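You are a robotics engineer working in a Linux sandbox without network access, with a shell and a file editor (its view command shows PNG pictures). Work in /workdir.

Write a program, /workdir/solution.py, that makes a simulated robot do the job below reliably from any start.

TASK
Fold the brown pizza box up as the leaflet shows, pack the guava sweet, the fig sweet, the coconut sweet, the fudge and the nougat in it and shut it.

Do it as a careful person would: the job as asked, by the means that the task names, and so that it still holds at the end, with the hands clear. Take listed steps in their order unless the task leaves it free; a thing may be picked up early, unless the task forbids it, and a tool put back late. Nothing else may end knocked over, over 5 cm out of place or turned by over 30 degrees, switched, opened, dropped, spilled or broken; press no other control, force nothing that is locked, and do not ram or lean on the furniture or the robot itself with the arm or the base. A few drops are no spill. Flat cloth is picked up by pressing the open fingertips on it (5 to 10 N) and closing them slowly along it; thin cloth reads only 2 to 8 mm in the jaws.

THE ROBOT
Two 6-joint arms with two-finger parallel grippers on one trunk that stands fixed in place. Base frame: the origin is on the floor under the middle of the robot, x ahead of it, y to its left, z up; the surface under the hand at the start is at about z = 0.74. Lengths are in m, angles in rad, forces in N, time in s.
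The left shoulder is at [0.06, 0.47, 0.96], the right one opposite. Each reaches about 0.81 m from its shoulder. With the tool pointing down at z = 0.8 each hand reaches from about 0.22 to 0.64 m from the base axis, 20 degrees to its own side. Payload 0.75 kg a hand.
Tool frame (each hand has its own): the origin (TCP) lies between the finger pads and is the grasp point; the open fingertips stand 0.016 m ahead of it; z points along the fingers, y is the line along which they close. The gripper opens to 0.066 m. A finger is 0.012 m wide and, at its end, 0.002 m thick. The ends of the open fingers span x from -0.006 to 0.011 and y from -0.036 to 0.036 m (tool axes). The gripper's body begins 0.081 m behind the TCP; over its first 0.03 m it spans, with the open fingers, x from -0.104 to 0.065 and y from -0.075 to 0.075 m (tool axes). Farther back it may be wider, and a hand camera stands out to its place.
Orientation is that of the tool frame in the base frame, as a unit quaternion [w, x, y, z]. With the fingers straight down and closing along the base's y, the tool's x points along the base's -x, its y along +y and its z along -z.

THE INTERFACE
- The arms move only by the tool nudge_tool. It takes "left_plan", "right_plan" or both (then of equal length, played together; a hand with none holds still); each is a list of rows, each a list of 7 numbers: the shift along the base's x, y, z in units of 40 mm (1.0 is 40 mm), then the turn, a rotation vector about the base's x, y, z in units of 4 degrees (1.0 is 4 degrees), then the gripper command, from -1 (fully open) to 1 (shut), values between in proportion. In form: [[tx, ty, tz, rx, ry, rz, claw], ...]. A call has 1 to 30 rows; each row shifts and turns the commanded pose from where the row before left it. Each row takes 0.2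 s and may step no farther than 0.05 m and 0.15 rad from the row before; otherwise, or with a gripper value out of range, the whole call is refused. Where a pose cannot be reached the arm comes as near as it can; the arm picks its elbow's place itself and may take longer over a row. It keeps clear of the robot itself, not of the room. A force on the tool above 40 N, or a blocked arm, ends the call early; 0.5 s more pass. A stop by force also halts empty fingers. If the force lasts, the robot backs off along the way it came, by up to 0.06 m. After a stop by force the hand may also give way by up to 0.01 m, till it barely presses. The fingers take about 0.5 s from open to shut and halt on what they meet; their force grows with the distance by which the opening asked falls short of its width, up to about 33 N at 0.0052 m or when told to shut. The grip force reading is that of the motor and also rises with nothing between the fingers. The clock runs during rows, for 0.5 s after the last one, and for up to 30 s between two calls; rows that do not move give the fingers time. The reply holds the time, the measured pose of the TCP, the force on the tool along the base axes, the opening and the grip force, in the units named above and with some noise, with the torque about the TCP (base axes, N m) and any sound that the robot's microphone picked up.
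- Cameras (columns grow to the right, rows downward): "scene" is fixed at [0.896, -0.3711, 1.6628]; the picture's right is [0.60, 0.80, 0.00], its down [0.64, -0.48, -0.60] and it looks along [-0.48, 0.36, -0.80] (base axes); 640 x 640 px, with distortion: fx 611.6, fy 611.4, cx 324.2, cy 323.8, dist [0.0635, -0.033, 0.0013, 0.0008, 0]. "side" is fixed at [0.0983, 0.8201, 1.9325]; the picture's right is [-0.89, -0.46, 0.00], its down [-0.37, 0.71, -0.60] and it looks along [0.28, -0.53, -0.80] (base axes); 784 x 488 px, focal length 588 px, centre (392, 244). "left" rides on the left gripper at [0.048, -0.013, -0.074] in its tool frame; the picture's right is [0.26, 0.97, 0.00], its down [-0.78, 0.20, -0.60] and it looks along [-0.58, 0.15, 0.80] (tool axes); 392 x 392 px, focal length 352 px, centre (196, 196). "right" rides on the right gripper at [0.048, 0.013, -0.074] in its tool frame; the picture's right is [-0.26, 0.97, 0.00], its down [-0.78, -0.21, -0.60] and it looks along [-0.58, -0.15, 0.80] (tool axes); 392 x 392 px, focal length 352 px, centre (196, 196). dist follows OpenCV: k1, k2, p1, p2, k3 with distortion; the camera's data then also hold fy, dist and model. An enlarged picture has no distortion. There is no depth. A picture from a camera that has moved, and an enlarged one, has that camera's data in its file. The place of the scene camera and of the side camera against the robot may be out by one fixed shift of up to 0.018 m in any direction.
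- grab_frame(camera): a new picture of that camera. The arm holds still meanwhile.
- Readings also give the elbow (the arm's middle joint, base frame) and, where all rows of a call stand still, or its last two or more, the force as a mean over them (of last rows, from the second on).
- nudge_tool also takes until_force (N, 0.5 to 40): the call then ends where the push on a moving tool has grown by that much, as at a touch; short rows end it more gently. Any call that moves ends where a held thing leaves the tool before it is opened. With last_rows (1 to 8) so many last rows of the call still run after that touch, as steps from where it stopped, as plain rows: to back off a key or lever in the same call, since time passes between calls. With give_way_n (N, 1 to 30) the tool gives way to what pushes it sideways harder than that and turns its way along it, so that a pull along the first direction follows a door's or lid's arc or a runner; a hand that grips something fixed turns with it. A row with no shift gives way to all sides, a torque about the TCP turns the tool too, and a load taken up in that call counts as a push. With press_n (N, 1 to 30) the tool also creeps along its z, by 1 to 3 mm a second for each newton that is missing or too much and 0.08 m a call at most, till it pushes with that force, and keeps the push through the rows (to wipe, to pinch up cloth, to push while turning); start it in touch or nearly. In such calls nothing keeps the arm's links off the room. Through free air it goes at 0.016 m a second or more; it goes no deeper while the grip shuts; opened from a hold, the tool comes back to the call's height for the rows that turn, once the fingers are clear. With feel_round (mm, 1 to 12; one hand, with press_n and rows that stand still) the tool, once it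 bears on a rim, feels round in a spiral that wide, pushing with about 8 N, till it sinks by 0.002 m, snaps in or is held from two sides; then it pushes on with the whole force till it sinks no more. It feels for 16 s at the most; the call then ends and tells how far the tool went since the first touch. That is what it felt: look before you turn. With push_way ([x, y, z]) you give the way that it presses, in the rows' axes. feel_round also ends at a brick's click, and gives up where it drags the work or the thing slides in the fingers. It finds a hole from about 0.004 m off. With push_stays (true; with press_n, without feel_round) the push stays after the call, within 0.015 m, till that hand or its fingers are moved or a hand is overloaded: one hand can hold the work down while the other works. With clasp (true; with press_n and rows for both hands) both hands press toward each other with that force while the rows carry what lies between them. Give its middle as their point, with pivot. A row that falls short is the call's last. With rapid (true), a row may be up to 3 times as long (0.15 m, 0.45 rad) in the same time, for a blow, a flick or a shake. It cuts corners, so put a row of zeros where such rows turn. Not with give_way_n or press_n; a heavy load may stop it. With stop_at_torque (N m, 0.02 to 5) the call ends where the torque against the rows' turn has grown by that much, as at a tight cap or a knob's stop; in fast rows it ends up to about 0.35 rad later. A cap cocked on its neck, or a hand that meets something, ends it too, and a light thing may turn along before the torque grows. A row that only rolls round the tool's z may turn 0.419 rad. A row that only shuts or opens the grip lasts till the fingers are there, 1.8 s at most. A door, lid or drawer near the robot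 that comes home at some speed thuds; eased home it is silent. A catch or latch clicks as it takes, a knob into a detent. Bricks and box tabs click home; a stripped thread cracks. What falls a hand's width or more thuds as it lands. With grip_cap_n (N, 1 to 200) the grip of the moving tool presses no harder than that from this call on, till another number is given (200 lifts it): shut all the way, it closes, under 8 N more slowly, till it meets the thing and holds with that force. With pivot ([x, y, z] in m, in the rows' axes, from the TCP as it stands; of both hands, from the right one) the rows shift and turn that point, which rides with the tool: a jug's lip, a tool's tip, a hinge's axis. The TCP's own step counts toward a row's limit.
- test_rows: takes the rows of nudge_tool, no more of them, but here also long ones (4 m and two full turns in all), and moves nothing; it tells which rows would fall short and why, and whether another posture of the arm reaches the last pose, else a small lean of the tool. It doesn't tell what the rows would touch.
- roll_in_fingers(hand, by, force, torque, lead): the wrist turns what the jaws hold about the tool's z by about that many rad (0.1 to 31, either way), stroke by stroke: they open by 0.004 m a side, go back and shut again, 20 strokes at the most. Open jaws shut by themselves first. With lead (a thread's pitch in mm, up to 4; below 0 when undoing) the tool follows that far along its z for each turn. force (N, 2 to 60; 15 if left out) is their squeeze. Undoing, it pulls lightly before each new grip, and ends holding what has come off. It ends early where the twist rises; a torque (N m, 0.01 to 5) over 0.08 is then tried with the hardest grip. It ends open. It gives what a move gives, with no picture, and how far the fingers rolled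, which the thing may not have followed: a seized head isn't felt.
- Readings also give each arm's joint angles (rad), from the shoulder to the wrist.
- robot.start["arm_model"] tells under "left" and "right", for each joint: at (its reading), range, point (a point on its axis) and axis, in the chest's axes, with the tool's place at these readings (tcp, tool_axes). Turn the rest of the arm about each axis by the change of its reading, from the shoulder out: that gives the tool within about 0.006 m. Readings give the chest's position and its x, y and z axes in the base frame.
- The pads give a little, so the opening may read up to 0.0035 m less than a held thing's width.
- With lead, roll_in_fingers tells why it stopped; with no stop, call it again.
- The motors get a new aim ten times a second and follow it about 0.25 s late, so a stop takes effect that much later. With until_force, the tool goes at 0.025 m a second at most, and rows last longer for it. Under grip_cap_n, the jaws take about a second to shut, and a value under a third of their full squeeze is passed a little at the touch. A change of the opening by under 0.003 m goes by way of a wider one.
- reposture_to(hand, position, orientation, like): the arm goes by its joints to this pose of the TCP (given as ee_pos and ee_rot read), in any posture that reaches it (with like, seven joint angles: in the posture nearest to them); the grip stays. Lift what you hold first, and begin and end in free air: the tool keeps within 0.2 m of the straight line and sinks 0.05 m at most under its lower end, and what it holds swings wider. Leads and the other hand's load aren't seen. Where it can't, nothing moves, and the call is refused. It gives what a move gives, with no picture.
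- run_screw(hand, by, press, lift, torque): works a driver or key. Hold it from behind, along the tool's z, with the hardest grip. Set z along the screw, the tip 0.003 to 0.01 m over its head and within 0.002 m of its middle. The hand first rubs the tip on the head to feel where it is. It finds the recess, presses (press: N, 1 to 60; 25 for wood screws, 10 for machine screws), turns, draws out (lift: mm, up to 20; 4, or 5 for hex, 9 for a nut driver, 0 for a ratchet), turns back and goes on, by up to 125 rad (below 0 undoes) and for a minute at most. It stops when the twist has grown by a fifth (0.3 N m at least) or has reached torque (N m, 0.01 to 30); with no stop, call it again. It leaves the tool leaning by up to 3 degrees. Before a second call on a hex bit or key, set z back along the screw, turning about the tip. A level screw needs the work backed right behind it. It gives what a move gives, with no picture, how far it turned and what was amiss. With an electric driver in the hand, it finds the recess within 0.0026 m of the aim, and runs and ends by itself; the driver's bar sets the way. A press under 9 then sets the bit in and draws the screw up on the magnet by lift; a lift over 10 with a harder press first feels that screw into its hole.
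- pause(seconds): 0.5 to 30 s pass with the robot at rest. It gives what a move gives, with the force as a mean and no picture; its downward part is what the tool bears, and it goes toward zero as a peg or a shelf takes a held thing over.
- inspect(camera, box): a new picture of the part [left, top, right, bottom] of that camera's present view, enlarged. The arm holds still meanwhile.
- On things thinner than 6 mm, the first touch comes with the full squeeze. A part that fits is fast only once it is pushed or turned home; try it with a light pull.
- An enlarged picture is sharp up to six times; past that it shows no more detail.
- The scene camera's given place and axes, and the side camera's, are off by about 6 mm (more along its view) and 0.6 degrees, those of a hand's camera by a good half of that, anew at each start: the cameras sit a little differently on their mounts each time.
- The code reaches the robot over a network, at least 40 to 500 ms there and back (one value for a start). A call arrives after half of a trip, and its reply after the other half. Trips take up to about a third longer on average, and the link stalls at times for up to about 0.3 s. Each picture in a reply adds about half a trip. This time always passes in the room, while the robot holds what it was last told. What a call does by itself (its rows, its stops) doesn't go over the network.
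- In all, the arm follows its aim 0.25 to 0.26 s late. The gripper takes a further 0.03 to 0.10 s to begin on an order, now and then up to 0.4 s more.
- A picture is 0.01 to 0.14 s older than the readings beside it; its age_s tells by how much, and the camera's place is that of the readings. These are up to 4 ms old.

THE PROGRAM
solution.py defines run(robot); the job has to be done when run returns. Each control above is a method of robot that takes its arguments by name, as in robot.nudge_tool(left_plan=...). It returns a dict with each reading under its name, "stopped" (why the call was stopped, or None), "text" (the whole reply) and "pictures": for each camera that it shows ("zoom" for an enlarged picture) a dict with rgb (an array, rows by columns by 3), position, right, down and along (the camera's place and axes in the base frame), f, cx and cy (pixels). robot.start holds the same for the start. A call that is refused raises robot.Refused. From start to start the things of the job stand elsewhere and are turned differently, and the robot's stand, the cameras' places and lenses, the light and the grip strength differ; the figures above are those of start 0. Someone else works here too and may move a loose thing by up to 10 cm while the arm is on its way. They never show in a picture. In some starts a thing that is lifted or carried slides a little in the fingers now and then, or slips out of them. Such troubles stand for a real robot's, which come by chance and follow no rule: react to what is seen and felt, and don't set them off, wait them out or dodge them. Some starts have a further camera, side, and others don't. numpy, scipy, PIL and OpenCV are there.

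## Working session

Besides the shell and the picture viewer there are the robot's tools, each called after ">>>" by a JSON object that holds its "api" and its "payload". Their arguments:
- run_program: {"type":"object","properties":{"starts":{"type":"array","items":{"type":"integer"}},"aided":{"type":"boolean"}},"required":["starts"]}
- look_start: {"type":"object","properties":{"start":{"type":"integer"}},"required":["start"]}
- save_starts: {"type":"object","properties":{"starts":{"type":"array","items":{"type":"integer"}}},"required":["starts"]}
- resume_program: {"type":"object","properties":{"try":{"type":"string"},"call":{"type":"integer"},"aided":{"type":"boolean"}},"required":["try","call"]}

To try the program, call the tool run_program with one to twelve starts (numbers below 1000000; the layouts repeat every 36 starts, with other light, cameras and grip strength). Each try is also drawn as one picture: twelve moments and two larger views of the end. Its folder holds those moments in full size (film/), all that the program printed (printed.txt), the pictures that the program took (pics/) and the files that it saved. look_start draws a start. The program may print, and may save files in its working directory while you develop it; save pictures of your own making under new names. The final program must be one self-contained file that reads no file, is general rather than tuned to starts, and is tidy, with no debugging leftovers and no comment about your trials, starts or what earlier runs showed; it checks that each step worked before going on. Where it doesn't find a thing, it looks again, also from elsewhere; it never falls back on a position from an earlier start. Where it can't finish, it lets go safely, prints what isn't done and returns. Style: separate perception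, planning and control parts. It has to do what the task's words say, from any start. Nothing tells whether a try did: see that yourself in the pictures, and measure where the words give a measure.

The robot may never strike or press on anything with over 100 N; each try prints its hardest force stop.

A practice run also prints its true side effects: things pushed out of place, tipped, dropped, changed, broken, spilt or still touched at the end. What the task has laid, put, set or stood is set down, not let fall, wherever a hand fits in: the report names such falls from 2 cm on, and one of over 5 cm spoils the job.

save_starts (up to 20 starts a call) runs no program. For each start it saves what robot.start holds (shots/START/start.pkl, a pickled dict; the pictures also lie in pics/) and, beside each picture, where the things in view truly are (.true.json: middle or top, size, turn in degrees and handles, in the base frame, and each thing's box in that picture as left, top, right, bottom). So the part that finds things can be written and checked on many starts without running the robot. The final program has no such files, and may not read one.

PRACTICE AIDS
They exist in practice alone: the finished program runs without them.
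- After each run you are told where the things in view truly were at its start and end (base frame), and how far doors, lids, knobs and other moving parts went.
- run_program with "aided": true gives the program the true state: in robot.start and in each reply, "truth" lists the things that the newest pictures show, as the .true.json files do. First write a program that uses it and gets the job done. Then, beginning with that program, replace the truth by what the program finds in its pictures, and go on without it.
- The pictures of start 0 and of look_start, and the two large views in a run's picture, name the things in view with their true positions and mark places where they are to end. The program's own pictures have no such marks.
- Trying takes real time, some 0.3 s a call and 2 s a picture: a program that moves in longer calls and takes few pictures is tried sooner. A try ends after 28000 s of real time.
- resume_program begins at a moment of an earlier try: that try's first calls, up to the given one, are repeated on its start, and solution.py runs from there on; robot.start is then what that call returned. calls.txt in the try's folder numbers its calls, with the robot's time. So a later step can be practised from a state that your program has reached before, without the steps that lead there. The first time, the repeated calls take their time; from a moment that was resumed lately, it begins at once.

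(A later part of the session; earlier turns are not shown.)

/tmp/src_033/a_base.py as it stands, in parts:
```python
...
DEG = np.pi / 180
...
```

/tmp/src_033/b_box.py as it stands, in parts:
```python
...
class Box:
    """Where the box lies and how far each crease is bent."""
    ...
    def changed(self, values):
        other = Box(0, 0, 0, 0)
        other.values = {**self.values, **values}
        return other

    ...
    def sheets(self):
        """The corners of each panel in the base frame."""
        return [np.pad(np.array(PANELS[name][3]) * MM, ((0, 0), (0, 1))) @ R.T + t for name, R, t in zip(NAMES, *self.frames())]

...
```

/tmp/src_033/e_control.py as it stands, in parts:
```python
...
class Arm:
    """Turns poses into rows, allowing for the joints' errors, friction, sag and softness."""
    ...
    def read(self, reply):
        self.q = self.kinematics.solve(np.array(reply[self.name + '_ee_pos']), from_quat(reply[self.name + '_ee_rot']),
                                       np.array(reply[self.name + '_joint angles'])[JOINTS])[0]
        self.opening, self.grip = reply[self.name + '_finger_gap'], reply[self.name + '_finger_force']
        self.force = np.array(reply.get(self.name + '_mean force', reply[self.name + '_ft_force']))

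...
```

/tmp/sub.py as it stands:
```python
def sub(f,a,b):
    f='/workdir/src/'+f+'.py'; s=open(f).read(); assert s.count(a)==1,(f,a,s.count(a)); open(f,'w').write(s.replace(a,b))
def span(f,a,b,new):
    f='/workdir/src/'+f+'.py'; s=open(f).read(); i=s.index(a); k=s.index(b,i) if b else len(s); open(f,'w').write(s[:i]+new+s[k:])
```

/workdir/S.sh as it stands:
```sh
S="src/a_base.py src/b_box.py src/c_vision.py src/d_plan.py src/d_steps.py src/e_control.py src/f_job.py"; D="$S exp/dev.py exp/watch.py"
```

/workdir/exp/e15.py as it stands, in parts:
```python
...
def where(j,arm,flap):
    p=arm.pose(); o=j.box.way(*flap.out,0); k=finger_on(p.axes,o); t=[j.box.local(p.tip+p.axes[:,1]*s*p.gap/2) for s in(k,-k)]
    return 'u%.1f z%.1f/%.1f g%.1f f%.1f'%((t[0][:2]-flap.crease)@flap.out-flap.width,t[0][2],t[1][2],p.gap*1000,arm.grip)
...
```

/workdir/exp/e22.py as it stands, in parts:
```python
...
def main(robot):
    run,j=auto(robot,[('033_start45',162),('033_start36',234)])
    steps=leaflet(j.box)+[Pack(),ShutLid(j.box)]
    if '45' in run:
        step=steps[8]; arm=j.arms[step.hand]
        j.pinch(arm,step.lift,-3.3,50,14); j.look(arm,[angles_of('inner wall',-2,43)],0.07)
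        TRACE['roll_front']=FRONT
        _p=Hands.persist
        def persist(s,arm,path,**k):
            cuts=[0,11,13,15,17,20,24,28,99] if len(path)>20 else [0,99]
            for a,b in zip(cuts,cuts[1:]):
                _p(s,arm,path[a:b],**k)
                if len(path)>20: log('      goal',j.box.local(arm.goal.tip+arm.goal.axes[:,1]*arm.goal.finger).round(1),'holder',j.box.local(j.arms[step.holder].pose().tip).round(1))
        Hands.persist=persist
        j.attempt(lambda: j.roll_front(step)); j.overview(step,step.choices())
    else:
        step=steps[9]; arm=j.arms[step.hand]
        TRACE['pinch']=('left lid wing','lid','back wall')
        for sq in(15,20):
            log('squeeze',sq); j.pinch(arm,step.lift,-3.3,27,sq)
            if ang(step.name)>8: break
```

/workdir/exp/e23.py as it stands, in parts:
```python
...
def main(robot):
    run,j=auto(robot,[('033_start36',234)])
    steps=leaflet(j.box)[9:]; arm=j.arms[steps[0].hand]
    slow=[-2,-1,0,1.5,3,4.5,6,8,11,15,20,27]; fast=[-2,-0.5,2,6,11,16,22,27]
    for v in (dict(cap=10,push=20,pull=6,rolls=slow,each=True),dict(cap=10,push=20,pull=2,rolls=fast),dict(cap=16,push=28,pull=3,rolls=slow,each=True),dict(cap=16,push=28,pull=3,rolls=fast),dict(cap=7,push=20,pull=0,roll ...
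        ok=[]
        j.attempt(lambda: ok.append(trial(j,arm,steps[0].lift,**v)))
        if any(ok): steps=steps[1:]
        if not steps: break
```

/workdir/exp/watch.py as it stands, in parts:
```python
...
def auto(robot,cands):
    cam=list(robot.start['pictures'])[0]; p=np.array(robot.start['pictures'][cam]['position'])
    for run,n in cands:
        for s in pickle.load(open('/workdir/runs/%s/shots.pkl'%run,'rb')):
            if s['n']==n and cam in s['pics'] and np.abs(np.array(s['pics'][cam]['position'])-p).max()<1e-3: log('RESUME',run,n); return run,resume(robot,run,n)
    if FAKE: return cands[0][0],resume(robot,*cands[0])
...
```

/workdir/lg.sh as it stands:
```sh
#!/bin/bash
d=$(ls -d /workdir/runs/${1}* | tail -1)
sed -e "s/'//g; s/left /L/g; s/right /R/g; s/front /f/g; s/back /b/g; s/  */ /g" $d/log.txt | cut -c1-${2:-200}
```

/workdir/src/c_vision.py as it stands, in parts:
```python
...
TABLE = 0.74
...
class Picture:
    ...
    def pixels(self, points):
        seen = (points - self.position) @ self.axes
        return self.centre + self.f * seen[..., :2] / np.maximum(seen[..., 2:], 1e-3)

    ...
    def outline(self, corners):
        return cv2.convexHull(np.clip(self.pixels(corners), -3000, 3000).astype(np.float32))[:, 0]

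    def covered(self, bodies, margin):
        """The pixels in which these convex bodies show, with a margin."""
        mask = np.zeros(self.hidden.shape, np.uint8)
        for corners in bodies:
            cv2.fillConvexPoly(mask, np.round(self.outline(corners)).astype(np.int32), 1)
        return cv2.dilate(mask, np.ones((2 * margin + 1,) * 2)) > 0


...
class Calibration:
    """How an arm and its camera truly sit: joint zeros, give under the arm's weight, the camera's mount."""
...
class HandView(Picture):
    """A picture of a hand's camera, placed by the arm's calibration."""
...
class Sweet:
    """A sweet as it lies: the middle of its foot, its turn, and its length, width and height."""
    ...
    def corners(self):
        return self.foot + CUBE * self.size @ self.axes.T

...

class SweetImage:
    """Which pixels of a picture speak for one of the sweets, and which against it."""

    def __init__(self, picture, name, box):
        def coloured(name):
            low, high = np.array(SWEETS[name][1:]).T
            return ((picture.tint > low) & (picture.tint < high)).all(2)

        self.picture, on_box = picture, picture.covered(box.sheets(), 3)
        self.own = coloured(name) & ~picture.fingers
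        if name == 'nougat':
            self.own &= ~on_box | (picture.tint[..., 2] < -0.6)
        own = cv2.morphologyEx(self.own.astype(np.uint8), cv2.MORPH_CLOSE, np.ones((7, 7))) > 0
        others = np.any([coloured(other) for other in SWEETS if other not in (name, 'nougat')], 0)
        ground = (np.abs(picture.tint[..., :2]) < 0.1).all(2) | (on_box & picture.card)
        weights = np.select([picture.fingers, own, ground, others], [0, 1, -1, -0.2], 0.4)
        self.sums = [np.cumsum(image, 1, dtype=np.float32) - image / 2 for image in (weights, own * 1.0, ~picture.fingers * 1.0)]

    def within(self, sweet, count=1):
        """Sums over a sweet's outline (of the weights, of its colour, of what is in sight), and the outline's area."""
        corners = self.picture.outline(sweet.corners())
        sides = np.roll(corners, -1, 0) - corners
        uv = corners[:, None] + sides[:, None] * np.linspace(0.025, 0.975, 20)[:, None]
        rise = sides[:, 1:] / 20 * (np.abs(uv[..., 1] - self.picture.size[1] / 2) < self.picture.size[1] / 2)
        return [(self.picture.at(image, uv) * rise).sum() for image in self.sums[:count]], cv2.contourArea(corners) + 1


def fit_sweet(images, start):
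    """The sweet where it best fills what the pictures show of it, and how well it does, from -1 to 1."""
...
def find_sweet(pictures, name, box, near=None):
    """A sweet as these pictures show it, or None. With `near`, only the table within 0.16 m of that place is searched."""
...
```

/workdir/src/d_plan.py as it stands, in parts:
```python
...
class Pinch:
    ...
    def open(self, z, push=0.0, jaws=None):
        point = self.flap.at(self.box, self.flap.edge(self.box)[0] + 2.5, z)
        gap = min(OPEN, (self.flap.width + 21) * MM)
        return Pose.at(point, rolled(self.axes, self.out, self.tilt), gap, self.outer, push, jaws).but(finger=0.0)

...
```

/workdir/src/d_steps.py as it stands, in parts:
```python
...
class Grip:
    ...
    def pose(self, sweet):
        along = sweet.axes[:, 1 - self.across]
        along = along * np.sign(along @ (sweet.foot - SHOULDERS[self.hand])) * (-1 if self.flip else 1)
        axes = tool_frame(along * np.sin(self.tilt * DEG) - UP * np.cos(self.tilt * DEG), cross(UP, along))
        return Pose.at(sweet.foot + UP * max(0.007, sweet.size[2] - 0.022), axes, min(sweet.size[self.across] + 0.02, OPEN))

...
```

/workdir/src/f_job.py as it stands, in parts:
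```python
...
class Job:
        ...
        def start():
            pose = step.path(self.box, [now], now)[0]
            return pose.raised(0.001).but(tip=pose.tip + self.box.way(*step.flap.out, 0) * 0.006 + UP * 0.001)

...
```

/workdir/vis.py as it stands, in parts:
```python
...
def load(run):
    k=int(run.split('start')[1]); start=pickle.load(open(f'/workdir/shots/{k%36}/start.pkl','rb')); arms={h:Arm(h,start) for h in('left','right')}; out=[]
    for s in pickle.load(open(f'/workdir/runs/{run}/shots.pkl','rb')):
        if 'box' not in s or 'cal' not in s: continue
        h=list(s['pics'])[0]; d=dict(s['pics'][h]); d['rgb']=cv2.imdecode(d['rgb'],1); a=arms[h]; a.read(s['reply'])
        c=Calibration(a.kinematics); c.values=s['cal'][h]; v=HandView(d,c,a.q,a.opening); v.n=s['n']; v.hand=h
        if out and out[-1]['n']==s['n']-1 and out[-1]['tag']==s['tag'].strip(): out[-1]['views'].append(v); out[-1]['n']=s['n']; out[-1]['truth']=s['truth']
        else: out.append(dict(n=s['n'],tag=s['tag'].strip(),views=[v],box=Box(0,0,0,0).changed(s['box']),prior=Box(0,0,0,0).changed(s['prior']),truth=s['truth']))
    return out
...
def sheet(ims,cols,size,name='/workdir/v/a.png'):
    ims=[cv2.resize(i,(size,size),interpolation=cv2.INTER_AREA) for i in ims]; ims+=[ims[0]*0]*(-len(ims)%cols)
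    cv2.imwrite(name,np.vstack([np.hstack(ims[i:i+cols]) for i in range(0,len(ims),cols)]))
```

```bash
cd /workdir; cat > /tmp/nou.py <<'E'
exec(open('/workdir/vis.py').read())
out=[]
for run in ['033_start58','033_start65','033_start66','033_start48','033_start36','033_start45','032_start0','032_start22','032_start30','032_start9']:
    k=int(run.split('start')[1]); start=pickle.load(open(f'/workdir/shots/{k%36}/start.pkl','rb')); arms={h:Arm(h,start) for h in('left','right')}
    S=pickle.load(open(f'/workdir/runs/{run}/shots.pkl','rb')); cal=None
    for s in S:
        if 'cal' in s: cal=s['cal']; break
    if cal is None: continue
    box0=next(s['box'] for s in S if 'box' in s)
    for s in S:
        h=list(s['pics'])[0]
        if h not in arms or 'nougat' not in s['truth']: continue
        d=dict(s['pics'][h]); d['rgb']=cv2.imdecode(d['rgb'],1); a=arms[h]; a.read(s['reply'])
        c=Calibration(a.kinematics); c.values=cal[h]; T=s['truth']['nougat']
        p,R=a.kinematics.pose(a.q); dd=(np.array(T['centre'])-d['position']); 
        if dd@d['along']<0.05 or abs(dd@d['right'])>0.5*(dd@d['along']) or abs(dd@d['down'])>0.5*(dd@d['along']): continue
        v=HandView(d,c,a.q,a.opening); out.append((run,s['n'],v,T,Box(0,0,0,0).changed(s.get('box',box0))))
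print([(r[4:],n) for r,n,*_ in out])
import copyreg
pickle.dump([(r,n,dict(vars(v),calibration=None),T,b.values) for r,n,v,T,b in out],open('/tmp/nou.pkl','wb'))
E
python3 /tmp/nou.py
```

```text
[('start58', 17), ('start58', 39), ('start58', 386), ('start58', 397), ('start58', 400), ('start58', 404), ('start58', 408), ('start58', 419), ('start58', 429), ('start58', 440), ('start58', 450), ('start58', 460), ('start58', 464), ('start58', 471), ('start58', 472), ('start58', 481), ('start58', 482), ('start58', 509), ('start58', 510), ('start58', 535), ('start58', 536), ('start65', 17), ('start65', 39), ('start65', 92), ('start65', 100), ('start65', 139), ('start65', 164), ('start65', 204), ('start65', 212), ('start65', 252), ('start65', 272), ('start65', 277), ('start65', 312), ('start65', 320), ('start65', 357), ('start65', 366), ('start65', 401), ('start65', 410), ('start65', 446), ('start65', 455), ('start65', 497), ('start65', 505), ('start65', 544), ('start65', 552), ('start65', 588), ('start65', 596), ('start65', 636), ('start65', 644), ('start65', 680), ('start65', 688), ('start65', 752), ('start65', 760), ('start65', 768), ('start65', 776), ('start65', 816), ('start65', 828), ('start65', 832), ('start65', 842), ('start65', 877), ('start65', 881), ('start65', 889), ('start65', 923), ('start65', 927), ('start65', 939), ('start66', 9), ('start66', 21), ('start66', 23), ('start66', 30), ('start66', 33), ('start66', 36), ('start66', 39), ('start66', 71), ('start66', 76), ('start66', 80), ('start66', 90), ('start66', 118), ('start66', 216), ('start66', 230), ('start66', 258), ('start66', 315), ('start66', 342), ('start66', 376), ('start66', 422), ('start48', 9), ('start48', 33), ('start48', 36), ('start36', 9), ('start36', 33), ('start36', 36), ('start36', 39), ('start36',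 78), ('start36', 187), ('start36', 218), ('start45', 2), ('start45', 9), ('start45', 23), ('start45', 33), ('start45', 201), ('start45', 238), ('start45', 297), ('start45', 313), ('start45', 360), ('start45', 422), ('start0', 9), ('start0', 33), ('start0', 36), ('start0', 39), ('start0', 85), ('start22', 17), ('start22', 39), ('start30', 9), ('start30', 21), ('start30', 23), ('start30', 30), ('start30', 33), ('start30', 36), ('start30', 39), ('start30', 54), ('start30', 59), ('start30', 64), ('start30', 74), ('start30', 76), ('start30', 84), ('start30', 135), ('start30', 223), ('start30', 411), ('start30', 425), ('start30', 435), ('start30', 437), ('start30', 438), ('start30', 448), ('start30', 449), ('start30', 451), ('start30', 452), ('start30', 454), ('start30', 455), ('start30', 464), ('start30', 465), ('start30', 467), ('start30', 468), ('start30', 477), ('start30', 478), ('start30', 480), ('start30', 481), ('start30', 483), ('start30', 485), ('start30', 519), ('start30', 540), ('start30', 582), ('start30', 585), ('start30', 588), ('start30', 602), ('start30', 605), ('start30', 608), ('start30', 619), ('start30', 625), ('start30', 635), ('start30', 637), ('start30', 642), ('start30', 645), ('start30', 648), ('start30', 659), ('start30', 662), ('start30', 665), ('start30', 675), ('start30', 678), ('start30', 681), ('start30', 693), ('start30', 721), ('start30', 727), ('start30', 738), ('start30', 744), ('start30', 759), ('start30', 762), ('start30', 765), ('start30', 771), ('start30', 774), ('start30', 777), ('start30', 782), ('start30', 784), ('start30', 789), ('start30', 792), ('start30', 795), ('start30', 798), ('start30', 801), ('start30', 802), ('start30', 811), ('start30', 814), ('start30', 817), ('start30', 820), ('start30', 823), ('start30', 833), ('start30',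 836), ('start30', 839), ('start30', 842), ('start30', 845), ('start30', 855), ('start30', 858), ('start30', 861), ('start30', 864), ('start30', 867), ('start30', 911), ('start30', 913), ('start30', 919), ('start30', 925), ('start30', 930), ('start30', 932), ('start30', 938), ('start30', 944), ('start30', 948), ('start30', 950), ('start30', 956), ('start30', 962), ('start30', 967), ('start30', 969), ('start30', 978), ('start30', 984), ('start30', 996), ('start30', 999), ('start30', 1002), ('start30', 1008), ('start30', 1009), ('start30', 1011), ('start30', 1012), ('start30', 1014), ('start30', 1054), ('start30', 1055), ('start30', 1057), ('start30', 1058), ('start30', 1060), ('start30', 1066), ('start30', 1067), ('start30', 1069), ('start30', 1070), ('start30', 1072), ('start9', 2), ('start9', 9), ('start9', 23), ('start9', 33)]
```

```bash
cd /workdir; cat > /tmp/nou2.py <<'E'
exec(open('/workdir/vis.py').read())
def mk(d):
    v=HandView.__new__(HandView); v.__dict__.update(d); return v
A=[(r,n,mk(d),T,Box(0,0,0,0).changed(b)) for r,n,d,T,b in pickle.load(open('/tmp/nou.pkl','rb'))]
E
cat > /tmp/nou3.py <<'E'
exec(open('/tmp/nou2.py').read())
pick=[('58',386),('58',397),('58',408),('58',472),('65',39),('66',36),('48',33),('36',36),('45',33),('0',36),('22',39),('30',36),('30',437),('30',585),('9',33)]
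ims=[]
for r,n,v,T,b in A:
    if (r.split('start')[1],n) not in pick: continue
    c=np.array(T['centre']); uv=v.pixels(c); h=int(v.f*0.07/np.linalg.norm(c-v.position))
    im=cv2.getRectSubPix(np.clip((v.rgb-4)*1.3,0,255).astype(np.uint8)[...,::-1].copy(),(2*h,2*h),tuple(map(float,uv))); im=cv2.resize(im,(200,200)); cv2.putText(im,r[9:]+' %d'%n,(2,14),0,0.5,(0,255,255),1); ims.append(im)
    s=Sweet('n',[*c[:2],0.74],T['yaw']*DEG,np.array(T['size'])*[0.7,0.6,1]); m=v.covered([s.corners()],0)&~v.fingers
    t=v.tint[m]; dark=t[t[:,2]<np.percentile(t[:,2],35)]; light=t[t[:,2]>np.percentile(t[:,2],80)]
    print(r[9:],n,m.sum(),'dark',(np.median(dark,0)*100).round(),'light',(np.median(light,0)*100).round(),'med',(np.median(t,0)*100).round(),'table',v.table.mean().round(2))
sheet(ims,5,200)
E
python3 /tmp/nou3.py
```

```text
58 386 4487 dark [ 26.  18. -81.] light [26. -8. -6.] med [ 26.   3. -72.] table 0.64
58 397 3564 dark [ 29.  18. -92.] light [ 27. -12.   7.] med [ 28.   1. -55.] table 0.32
58 408 4612 dark [ 29.  18. -80.] light [ 26. -10.  18.] med [ 28.  -0. -50.] table 0.16
58 472 821 dark [ 33.   6. -88.] light [ 2. 41. 15.] med [ 29.  16. -22.] table 0.38
65 39 963 dark [ 26.   6. -44.] light [25. -8. 11.] med [ 25.  -2. -16.] table 0.6
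66 36 109 dark [ 20.  20. -90.] light [ 24.  10. -27.] med [ 24.  16. -78.] table 0.72
48 33 818 dark [ 20.  -7. -57.] light [25. -8.  2.] med [ 24.  -6. -28.] table 0.48
36 36 895 dark [ 25.   7. -75.] light [ 23.  -6. -13.] med [ 24.   0. -51.] table 0.72
45 33 627 dark [ 21.  -1. -69.] light [ 24. -13.  -8.] med [ 23.  -8. -40.] table 0.71
0 36 907 dark [ 25.   6. -62.] light [26. -8. -5.] med [ 25.  -1. -40.] table 0.75
22 39 1023 dark [ 22.   6. -48.] light [22. -3. -7.] med [ 22.  -2. -35.] table 0.57
30 36 15 dark [ 18.  18. -91.] light [ 26.  10. -34.] med [ 21.  16. -66.] table 0.73
30 437 1285 dark [  31.    4. -100.] light [24. -1. -2.] med [ 25.   3. -48.] table 0.53
30 585 150 dark [ 32.   4. -71.] light [29. -5. -1.] med [ 30.  -1. -36.] table 0.46
9 33 620 dark [ 24.   8. -78.] light [ 25.  -2. -13.] med [ 25.   1. -46.] table 0.72
```

View /workdir/v/a.png

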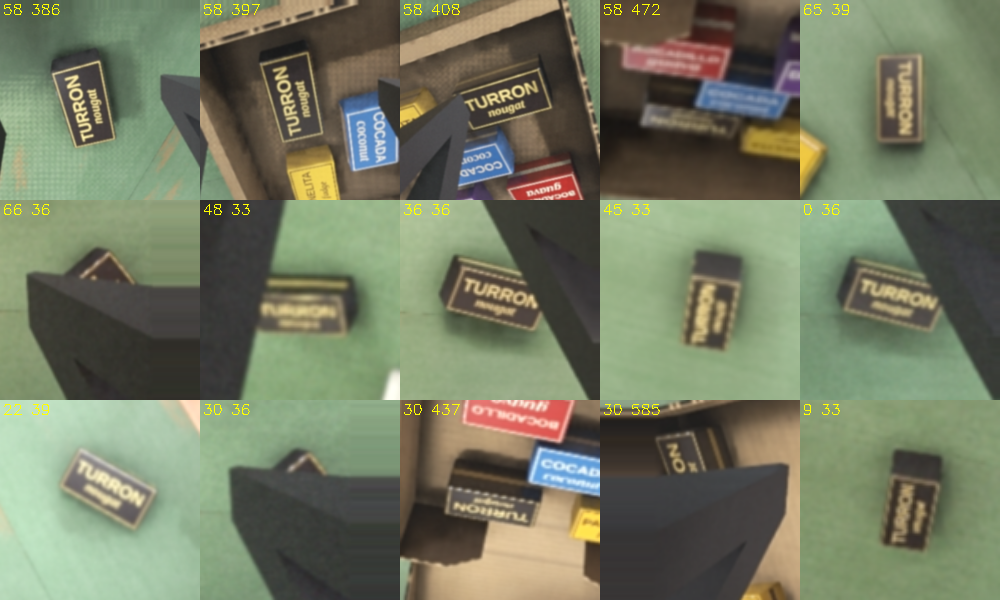

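```bash
cd /workdir; cat > /tmp/nou4.py <<'E'
exec(open('/tmp/nou2.py').read())
pick=[('58',386),('58',397),('58',408),('58',419),('58',464),('30',437)]
ims=[]
for r,n,v,T,b in A:
    if (r.split('start')[1],n) not in pick: continue
    im=np.clip((v.rgb-4)*1.3,0,255).astype(np.uint8)[...,::-1].copy(); t=v.tint
    on=v.covered(b.sheets(),0)&~v.fingers&v.card&(t[...,2]<-0.5); print(n,(np.percentile(t[on],[5,50,95],0)*100).round().T.tolist() if on.any() else '')
    body=(t[...,0]>0.13)&(t[...,0]<0.38)&(t[...,1]>0.09)&(t[...,1]<0.3)&(t[...,2]<-0.5)&~v.fingers
    m=im.copy(); m[body]=(0,255,0); ims+=[im,m]
sheet(ims,4,280)
E
python3 /tmp/nou4.py
```

```text
386 
397 [[31.0, 34.0, 38.0], [-3.0, 2.0, 7.0], [-111.0, -76.0, -52.0]]
408 [[29.0, 31.0, 34.0], [2.0, 7.0, 12.0], [-97.0, -73.0, -52.0]]
419 [[29.0, 31.0, 35.0], [1.0, 6.0, 12.0], [-97.0, -73.0, -52.0]]
464 [[28.0, 30.0, 33.0], [4.0, 7.0, 12.0], [-99.0, -69.0, -52.0]]
437 [[27.0, 32.0, 39.0], [-8.0, 0.0, 8.0], [-127.0, -83.0, -54.0]]
```

View /workdir/v/a.png

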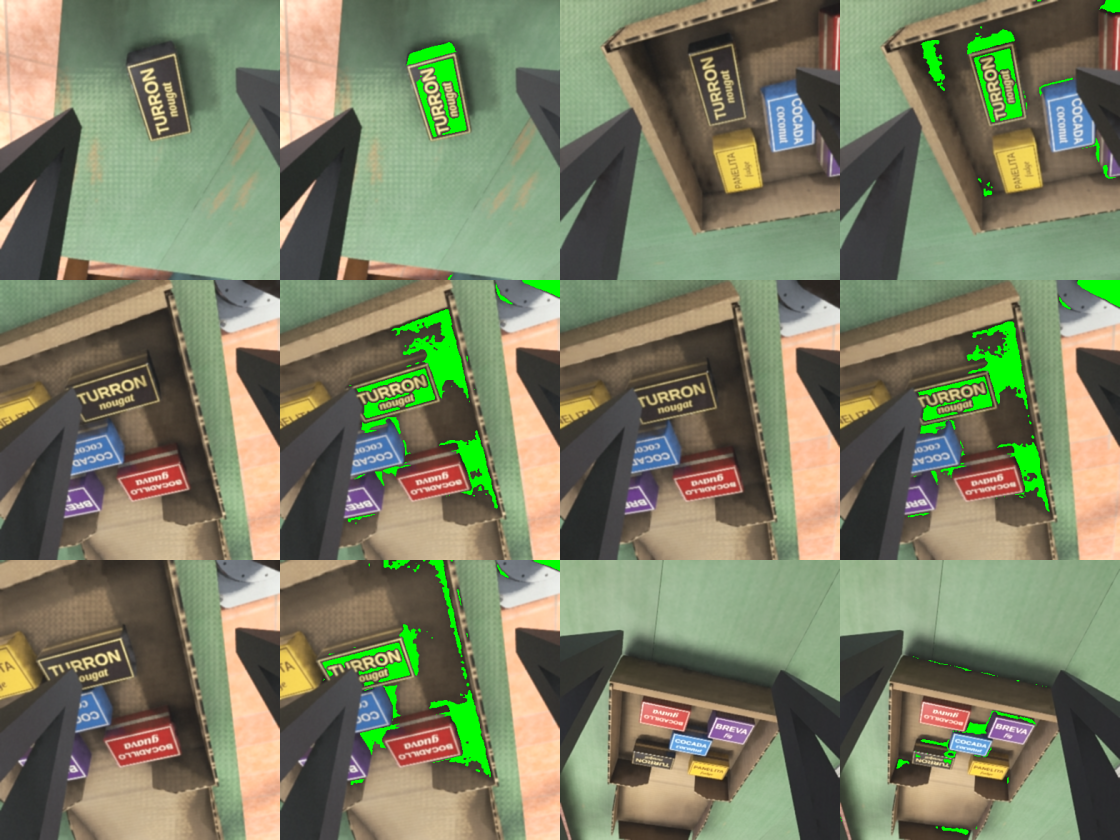

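```bash
cd /workdir; cat > /tmp/ed.py <<'E'
exec(open('/tmp/sub.py').read())
sub('c_vision','''class SweetImage:
''','''def lettered(picture):
    """The pixels where light letters stand close together on a dark ground."""
    light, size = picture.tint[..., 2].astype(np.float32), int(picture.f * 0.0035 / (picture.position[2] - TABLE)) * 2 + 3
    disc = cv2.getStructuringElement(cv2.MORPH_ELLIPSE, (size, size))
    dark = cv2.morphologyEx(light, cv2.MORPH_OPEN, disc)
    letters = (light - dark > 0.3) & (dark < -0.35) & (np.abs(picture.tint[..., 0] - 0.25) < 0.12) & (np.abs(picture.tint[..., 1] + 0.04) < 0.14)
    return cv2.morphologyEx(cv2.morphologyEx(letters.astype(np.uint8), cv2.MORPH_CLOSE, disc, iterations=2), cv2.MORPH_OPEN, disc) > 0


class SweetImage:
''')
sub('c_vision','''        self.own = coloured(name) & ~picture.fingers
        if name == 'nougat':
            self.own &= ~on_box | (picture.tint[..., 2] < -0.6)
''','''        self.own = (np.where(on_box, lettered(picture), coloured(name)) if name == 'nougat' else coloured(name)) & ~picture.fingers
''')
E
python3 /tmp/ed.py; cat > /tmp/nou4.py <<'E'
exec(open('/tmp/nou2.py').read())
pick=[('58',386),('58',397),('58',408),('58',419),('58',464),('30',437),('30',585),('58',471),('58',482)]
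ims=[]
for r,n,v,T,b in A:
    if (r.split('start')[1],n) not in pick: continue
    im=np.clip((v.rgb-4)*1.3,0,255).astype(np.uint8)[...,::-1].copy()
    m=im.copy(); m[SweetImage(v,'nougat',b).own]=(0,255,0); s=find_sweet([v],'nougat',b,np.array(T['centre']))
    if s: cv2.polylines(m,[v.outline(s.corners()).round().astype(np.int32)],True,(0,0,255),1); print(n,(s.foot-T['centre'])*1000,(s.yaw/DEG-T['yaw']+90)%180-90,s.size*1000,fit_sweet([SweetImage(v,'nougat',b)],s)[1])
    else: print(n,None)
    ims+=[m]
sheet(ims,3,330)
E
python3 /tmp/nou4.py
```

```text
386 [ -9.2  -4.  -12. ] -1.1291582547786163 [60. 32. 24.] 0.83625937
397 [ -8.1  -2.6 -12. ] 0.002202619166951081 [60. 32. 24.] 0.81818235
408 [ -1.9   6.1 -12. ] 0.4198097440791173 [60. 32. 24.] 0.5791733
419 [ -2.2   3.1 -12. ] 17.84577467091492 [60. 32. 24.] 0.5961151
464 [ -3.8   2.4 -12. ] 5.313128408988348 [60. 32. 24.] 0.65153694
471 [  0.5  -3.5 -12. ] -15.711792434239044 [60. 32. 24.] 0.5117199
482 None
437 None
585 None
```

View /workdir/v/a.png

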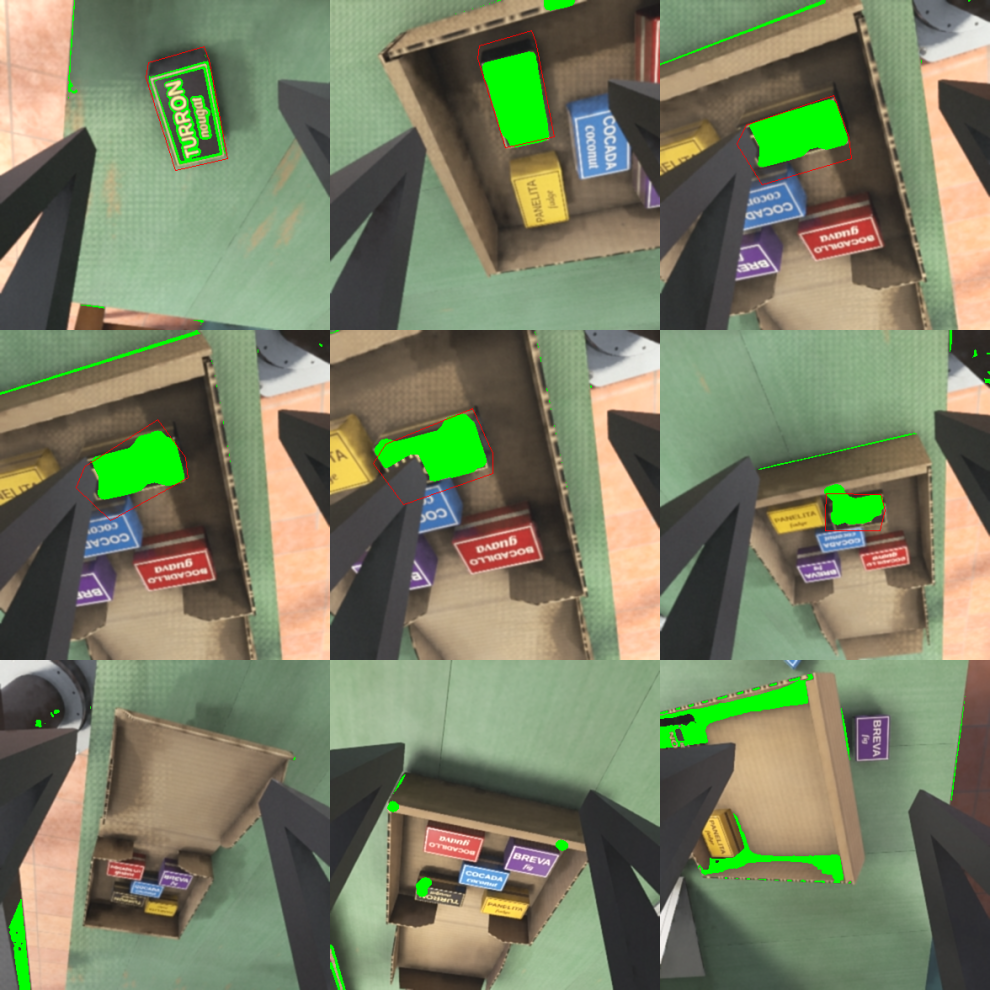

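```bash
cd /workdir; ./lg.sh 033_start65 260 | sed -n 1,60p | cut -c1-260; python3 - <<'E'
import pickle,numpy as np
L=pickle.load(open('/workdir/layouts.pkl','rb'))
for k in range(36):
    for n,T in L[k].items():
        if any(w in n for w in('sweet','fudge','nougat')) and (T['centre'][0]<0.28 or T['centre'][0]>0.66): print(k,n[:5],np.round(T['centre'][:2],3),T['yaw'],end=' | ')
E
```

```text
SURVEY #39 t70 at 362,17,173 err -2,0,-1
 gua 215,201,161 h26 err 2,-0,2 | fig 332,359,38 h28 err 2,1,1 | coc 417,282,23 h22 err 1,2,1 | fud 419,-454,26 h24 err 1,-1,1 | nou 323,-450,58 h24 err 2,0,-1
MARK survey 39
 sight #42 t82 gua 215,202,159 h26 err 1,1,0 l 1 0 flip
 TEXT #44 Lhand out of reach, approached as far as the arm can: row 2 (row 2: the arm would meet the robots body; short by 0.006 m and 0.0 rad)
 SETBACK #44 t86 a hand fell short [g, carry, take, move, play, play]
 sight #50 t93 gua 215,203,159 h26 err 2,1,-0 l 1 0 flip
 TEXT #53 Lhand out of reach, approached as far as the arm can: row 2 (row 2: the arm would meet the robots body; short by 0.004 m and 0.0 rad)
 SETBACK #53 t98 a hand fell short [g, carry, take, move, play, play]
 sight #59 t106 gua 215,203,160 h26 err 1,1,1 l 1 0 flip
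 TEXT #63 Lhand out of reach, approached as far as the arm can: row 2 (row 2: the arm would meet the robots body; short by 0.007 m and 0.0 rad)
 SETBACK #63 t112 a hand fell short [g, carry, take, move, play, play]
 sight #69 t120 gua 215,202,160 h26 err 2,1,1 l 1 0 flip
 TEXT #72 Lhand out of reach, approached as far as the arm can: row 3 (row 3: the arm would meet the robots body; short by 0.005 m and 0.0 rad)
 SETBACK #72 t125 a hand fell short [g, carry, take, move, play, play]
 sight #79 t143 coc 417,280,22 h22 err 2,-1,0 l 1 0 
 put coc 424,430,179 h22 err 4,0,-1 off 4
 ov #93 t170 at 362,18,173 err 0,1,-1 sh0.85 
 drag to at 382,40,180 err -1,-0,3
 ov #101 t182 at 384,42,177 err 1,1,-0 sh0.83 
 sight #105 t191 gua 215,203,160 h26 err 1,1,1 l 1 0 flip
 TEXT #108 Lhand out of reach, approached as far as the arm can: row 3 (row 3: the arm would meet the robots body; short by 0.008 m and 0.0 rad)
 SETBACK #108 t196 a hand fell short [g, carry, take, move, play, play]
 sight #113 t203 gua 215,203,159 h26 err 2,1,0 l 1 0 flip
 TEXT #115 Lhand out of reach, approached as far as the arm can: row 2 (row 2: the arm would meet the robots body; short by 0.005 m and 0.0 rad)
 SETBACK #115 t206 a hand fell short [g, carry, take, move, play, play]
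 sight #121 t214 gua 215,202,160 h26 err 1,1,1 l 1 0 flip
 TEXT #124 Lhand out of reach, approached as far as the arm can: row 3 (row 3: the arm would meet the robots body; short by 0.005 m and 0.0 rad)
 SETBACK #124 t219 a hand fell short [g, carry, take, move, play, play]
 sight #131 t228 gua 215,202,159 h26 err 1,1,0 l 1 0 flip
 TEXT #134 Lhand out of reach, approached as far as the arm can: row 3 (row 3: the arm would meet the robots body; short by 0.007 m and 0.0 rad)
 SETBACK #134 t234 a hand fell short [g, carry, take, move, play, play]
 ov #140 t243 at 383,42,177 err 1,1,-0 sh0.85 
 look LS 19(13)
 ov #165 t300 at 374,46,179 err 0,1,0 sh0.80 LS 90(92) LFE -38(-38) LBE -35(-38)
MARK Fold Lside 165
 sight #169 t310 gua 215,203,159 h26 err 2,1,-0 l 1 0 flip
 TEXT #171 Lhand out of reach, approached as far as the arm can: row 2 (row 2: the arm would meet the robots body; short by 0.005 m and 0.0 rad)
 SETBACK #171 t313 a hand fell short [g, carry, take, move, play, play]
 sight #178 t322 gua 214,203,160 h26 err 1,1,1 l 1 0 flip
 TEXT #180 Lhand out of reach, approached as far as the arm can: row 2 (row 2: the arm would meet the robots body; short by 0.008 m and 0.0 rad)
 SETBACK #180 t326 a hand fell short [g, carry, take, move, play, play]
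 sight #187 t335 gua 215,203,159 h26 err 2,2,0 l 1 0 flip
 TEXT #190 Lhand out of reach, approached as far as the arm can: row 2 (row 2: the arm would meet the robots body; short by 0.006 m and 0.0 rad)
 SETBACK #190 t340 a hand fell short [g, carry, take, move, play, play]
 sight #196 t348 gua 215,203,159 h26 err 2,1,0 l 1 0 flip
 TEXT #199 Lhand out of reach, approached as far as the arm can: row 3 (row 3: the arm would meet the robots body; short by 0.007 m and 0.0 rad)
 SETBACK #199 t353 a hand fell short [g, carry, take, move, play, play]
 ov #205 t362 at 374,46,179 err 0,1,0 sh0.81 
 drag to at 386,90,180 err -1,2,0
 ov #213 t375 at 388,89,179 err 1,1,-1 sh0.84 
 sight #217 t384 gua 214,203,160 h26 err 2,1,-0 l 1 0 flip
 TEXT #220 Lhand out of reach, approached as far as the arm can: row 2 (row 2: the arm would meet the robots body; short by 0.007 m and 0.0 rad)
 SETBACK #220 t389 a hand fell short [g, carry, take, move, play, play]
 sight #226 t396 gua 214,203,161 h26 err 1,1,1 l 1 0 flip
 TEXT #229 Lhand out of reach, approached as far as the arm can: row 2 (row 2: the arm would meet the robots body; short by 0.005 m and 0.0 rad)
 SETBACK #229 t401 a hand fell short [g, carry, take, move, play, play]
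 sight #236 t410 gua 214,203,161 h26 err 2,1,1 l 1 0 flip
 TEXT #239 Lhand out of reach, approached as far as the arm can: row 2 (row 2: the arm would meet the robots body; short by 0.008 m and 0.0 rad)
 SETBACK #239 t415 a hand fell short [g, carry, take, move, play, play]
3 guava [0.276 0.352] 37.0 | 3 fig s [0.672 0.319] 17.0 | 9 nouga [ 0.744 -0.281] -173.0 | 11 fig s [0.227 0.228] 31.0 | 12 guava [0.67  0.332] -75.0 | 12 nouga [ 0.712 -0.437] 106.0 | 14 fudge [ 0.675 -0.415] -131.0 | 15 guava [0.246 0.306] -11.0 | 17 fig s [0.67  0.281] 24.0 | 22 cocon [0.667 0.387] -156.0 | 25 guava [0.275 0.562] -124.0 | 25 cocon [0.233 0.456] 10.0 | 26 fig s [0.691 0.249] 162.0 | 27 cocon [0.682 0.355] -150.0 | 27 nouga [ 0.661 -0.326] -27.0 | 29 guava [0.215 0.201] 159.0 | 
```

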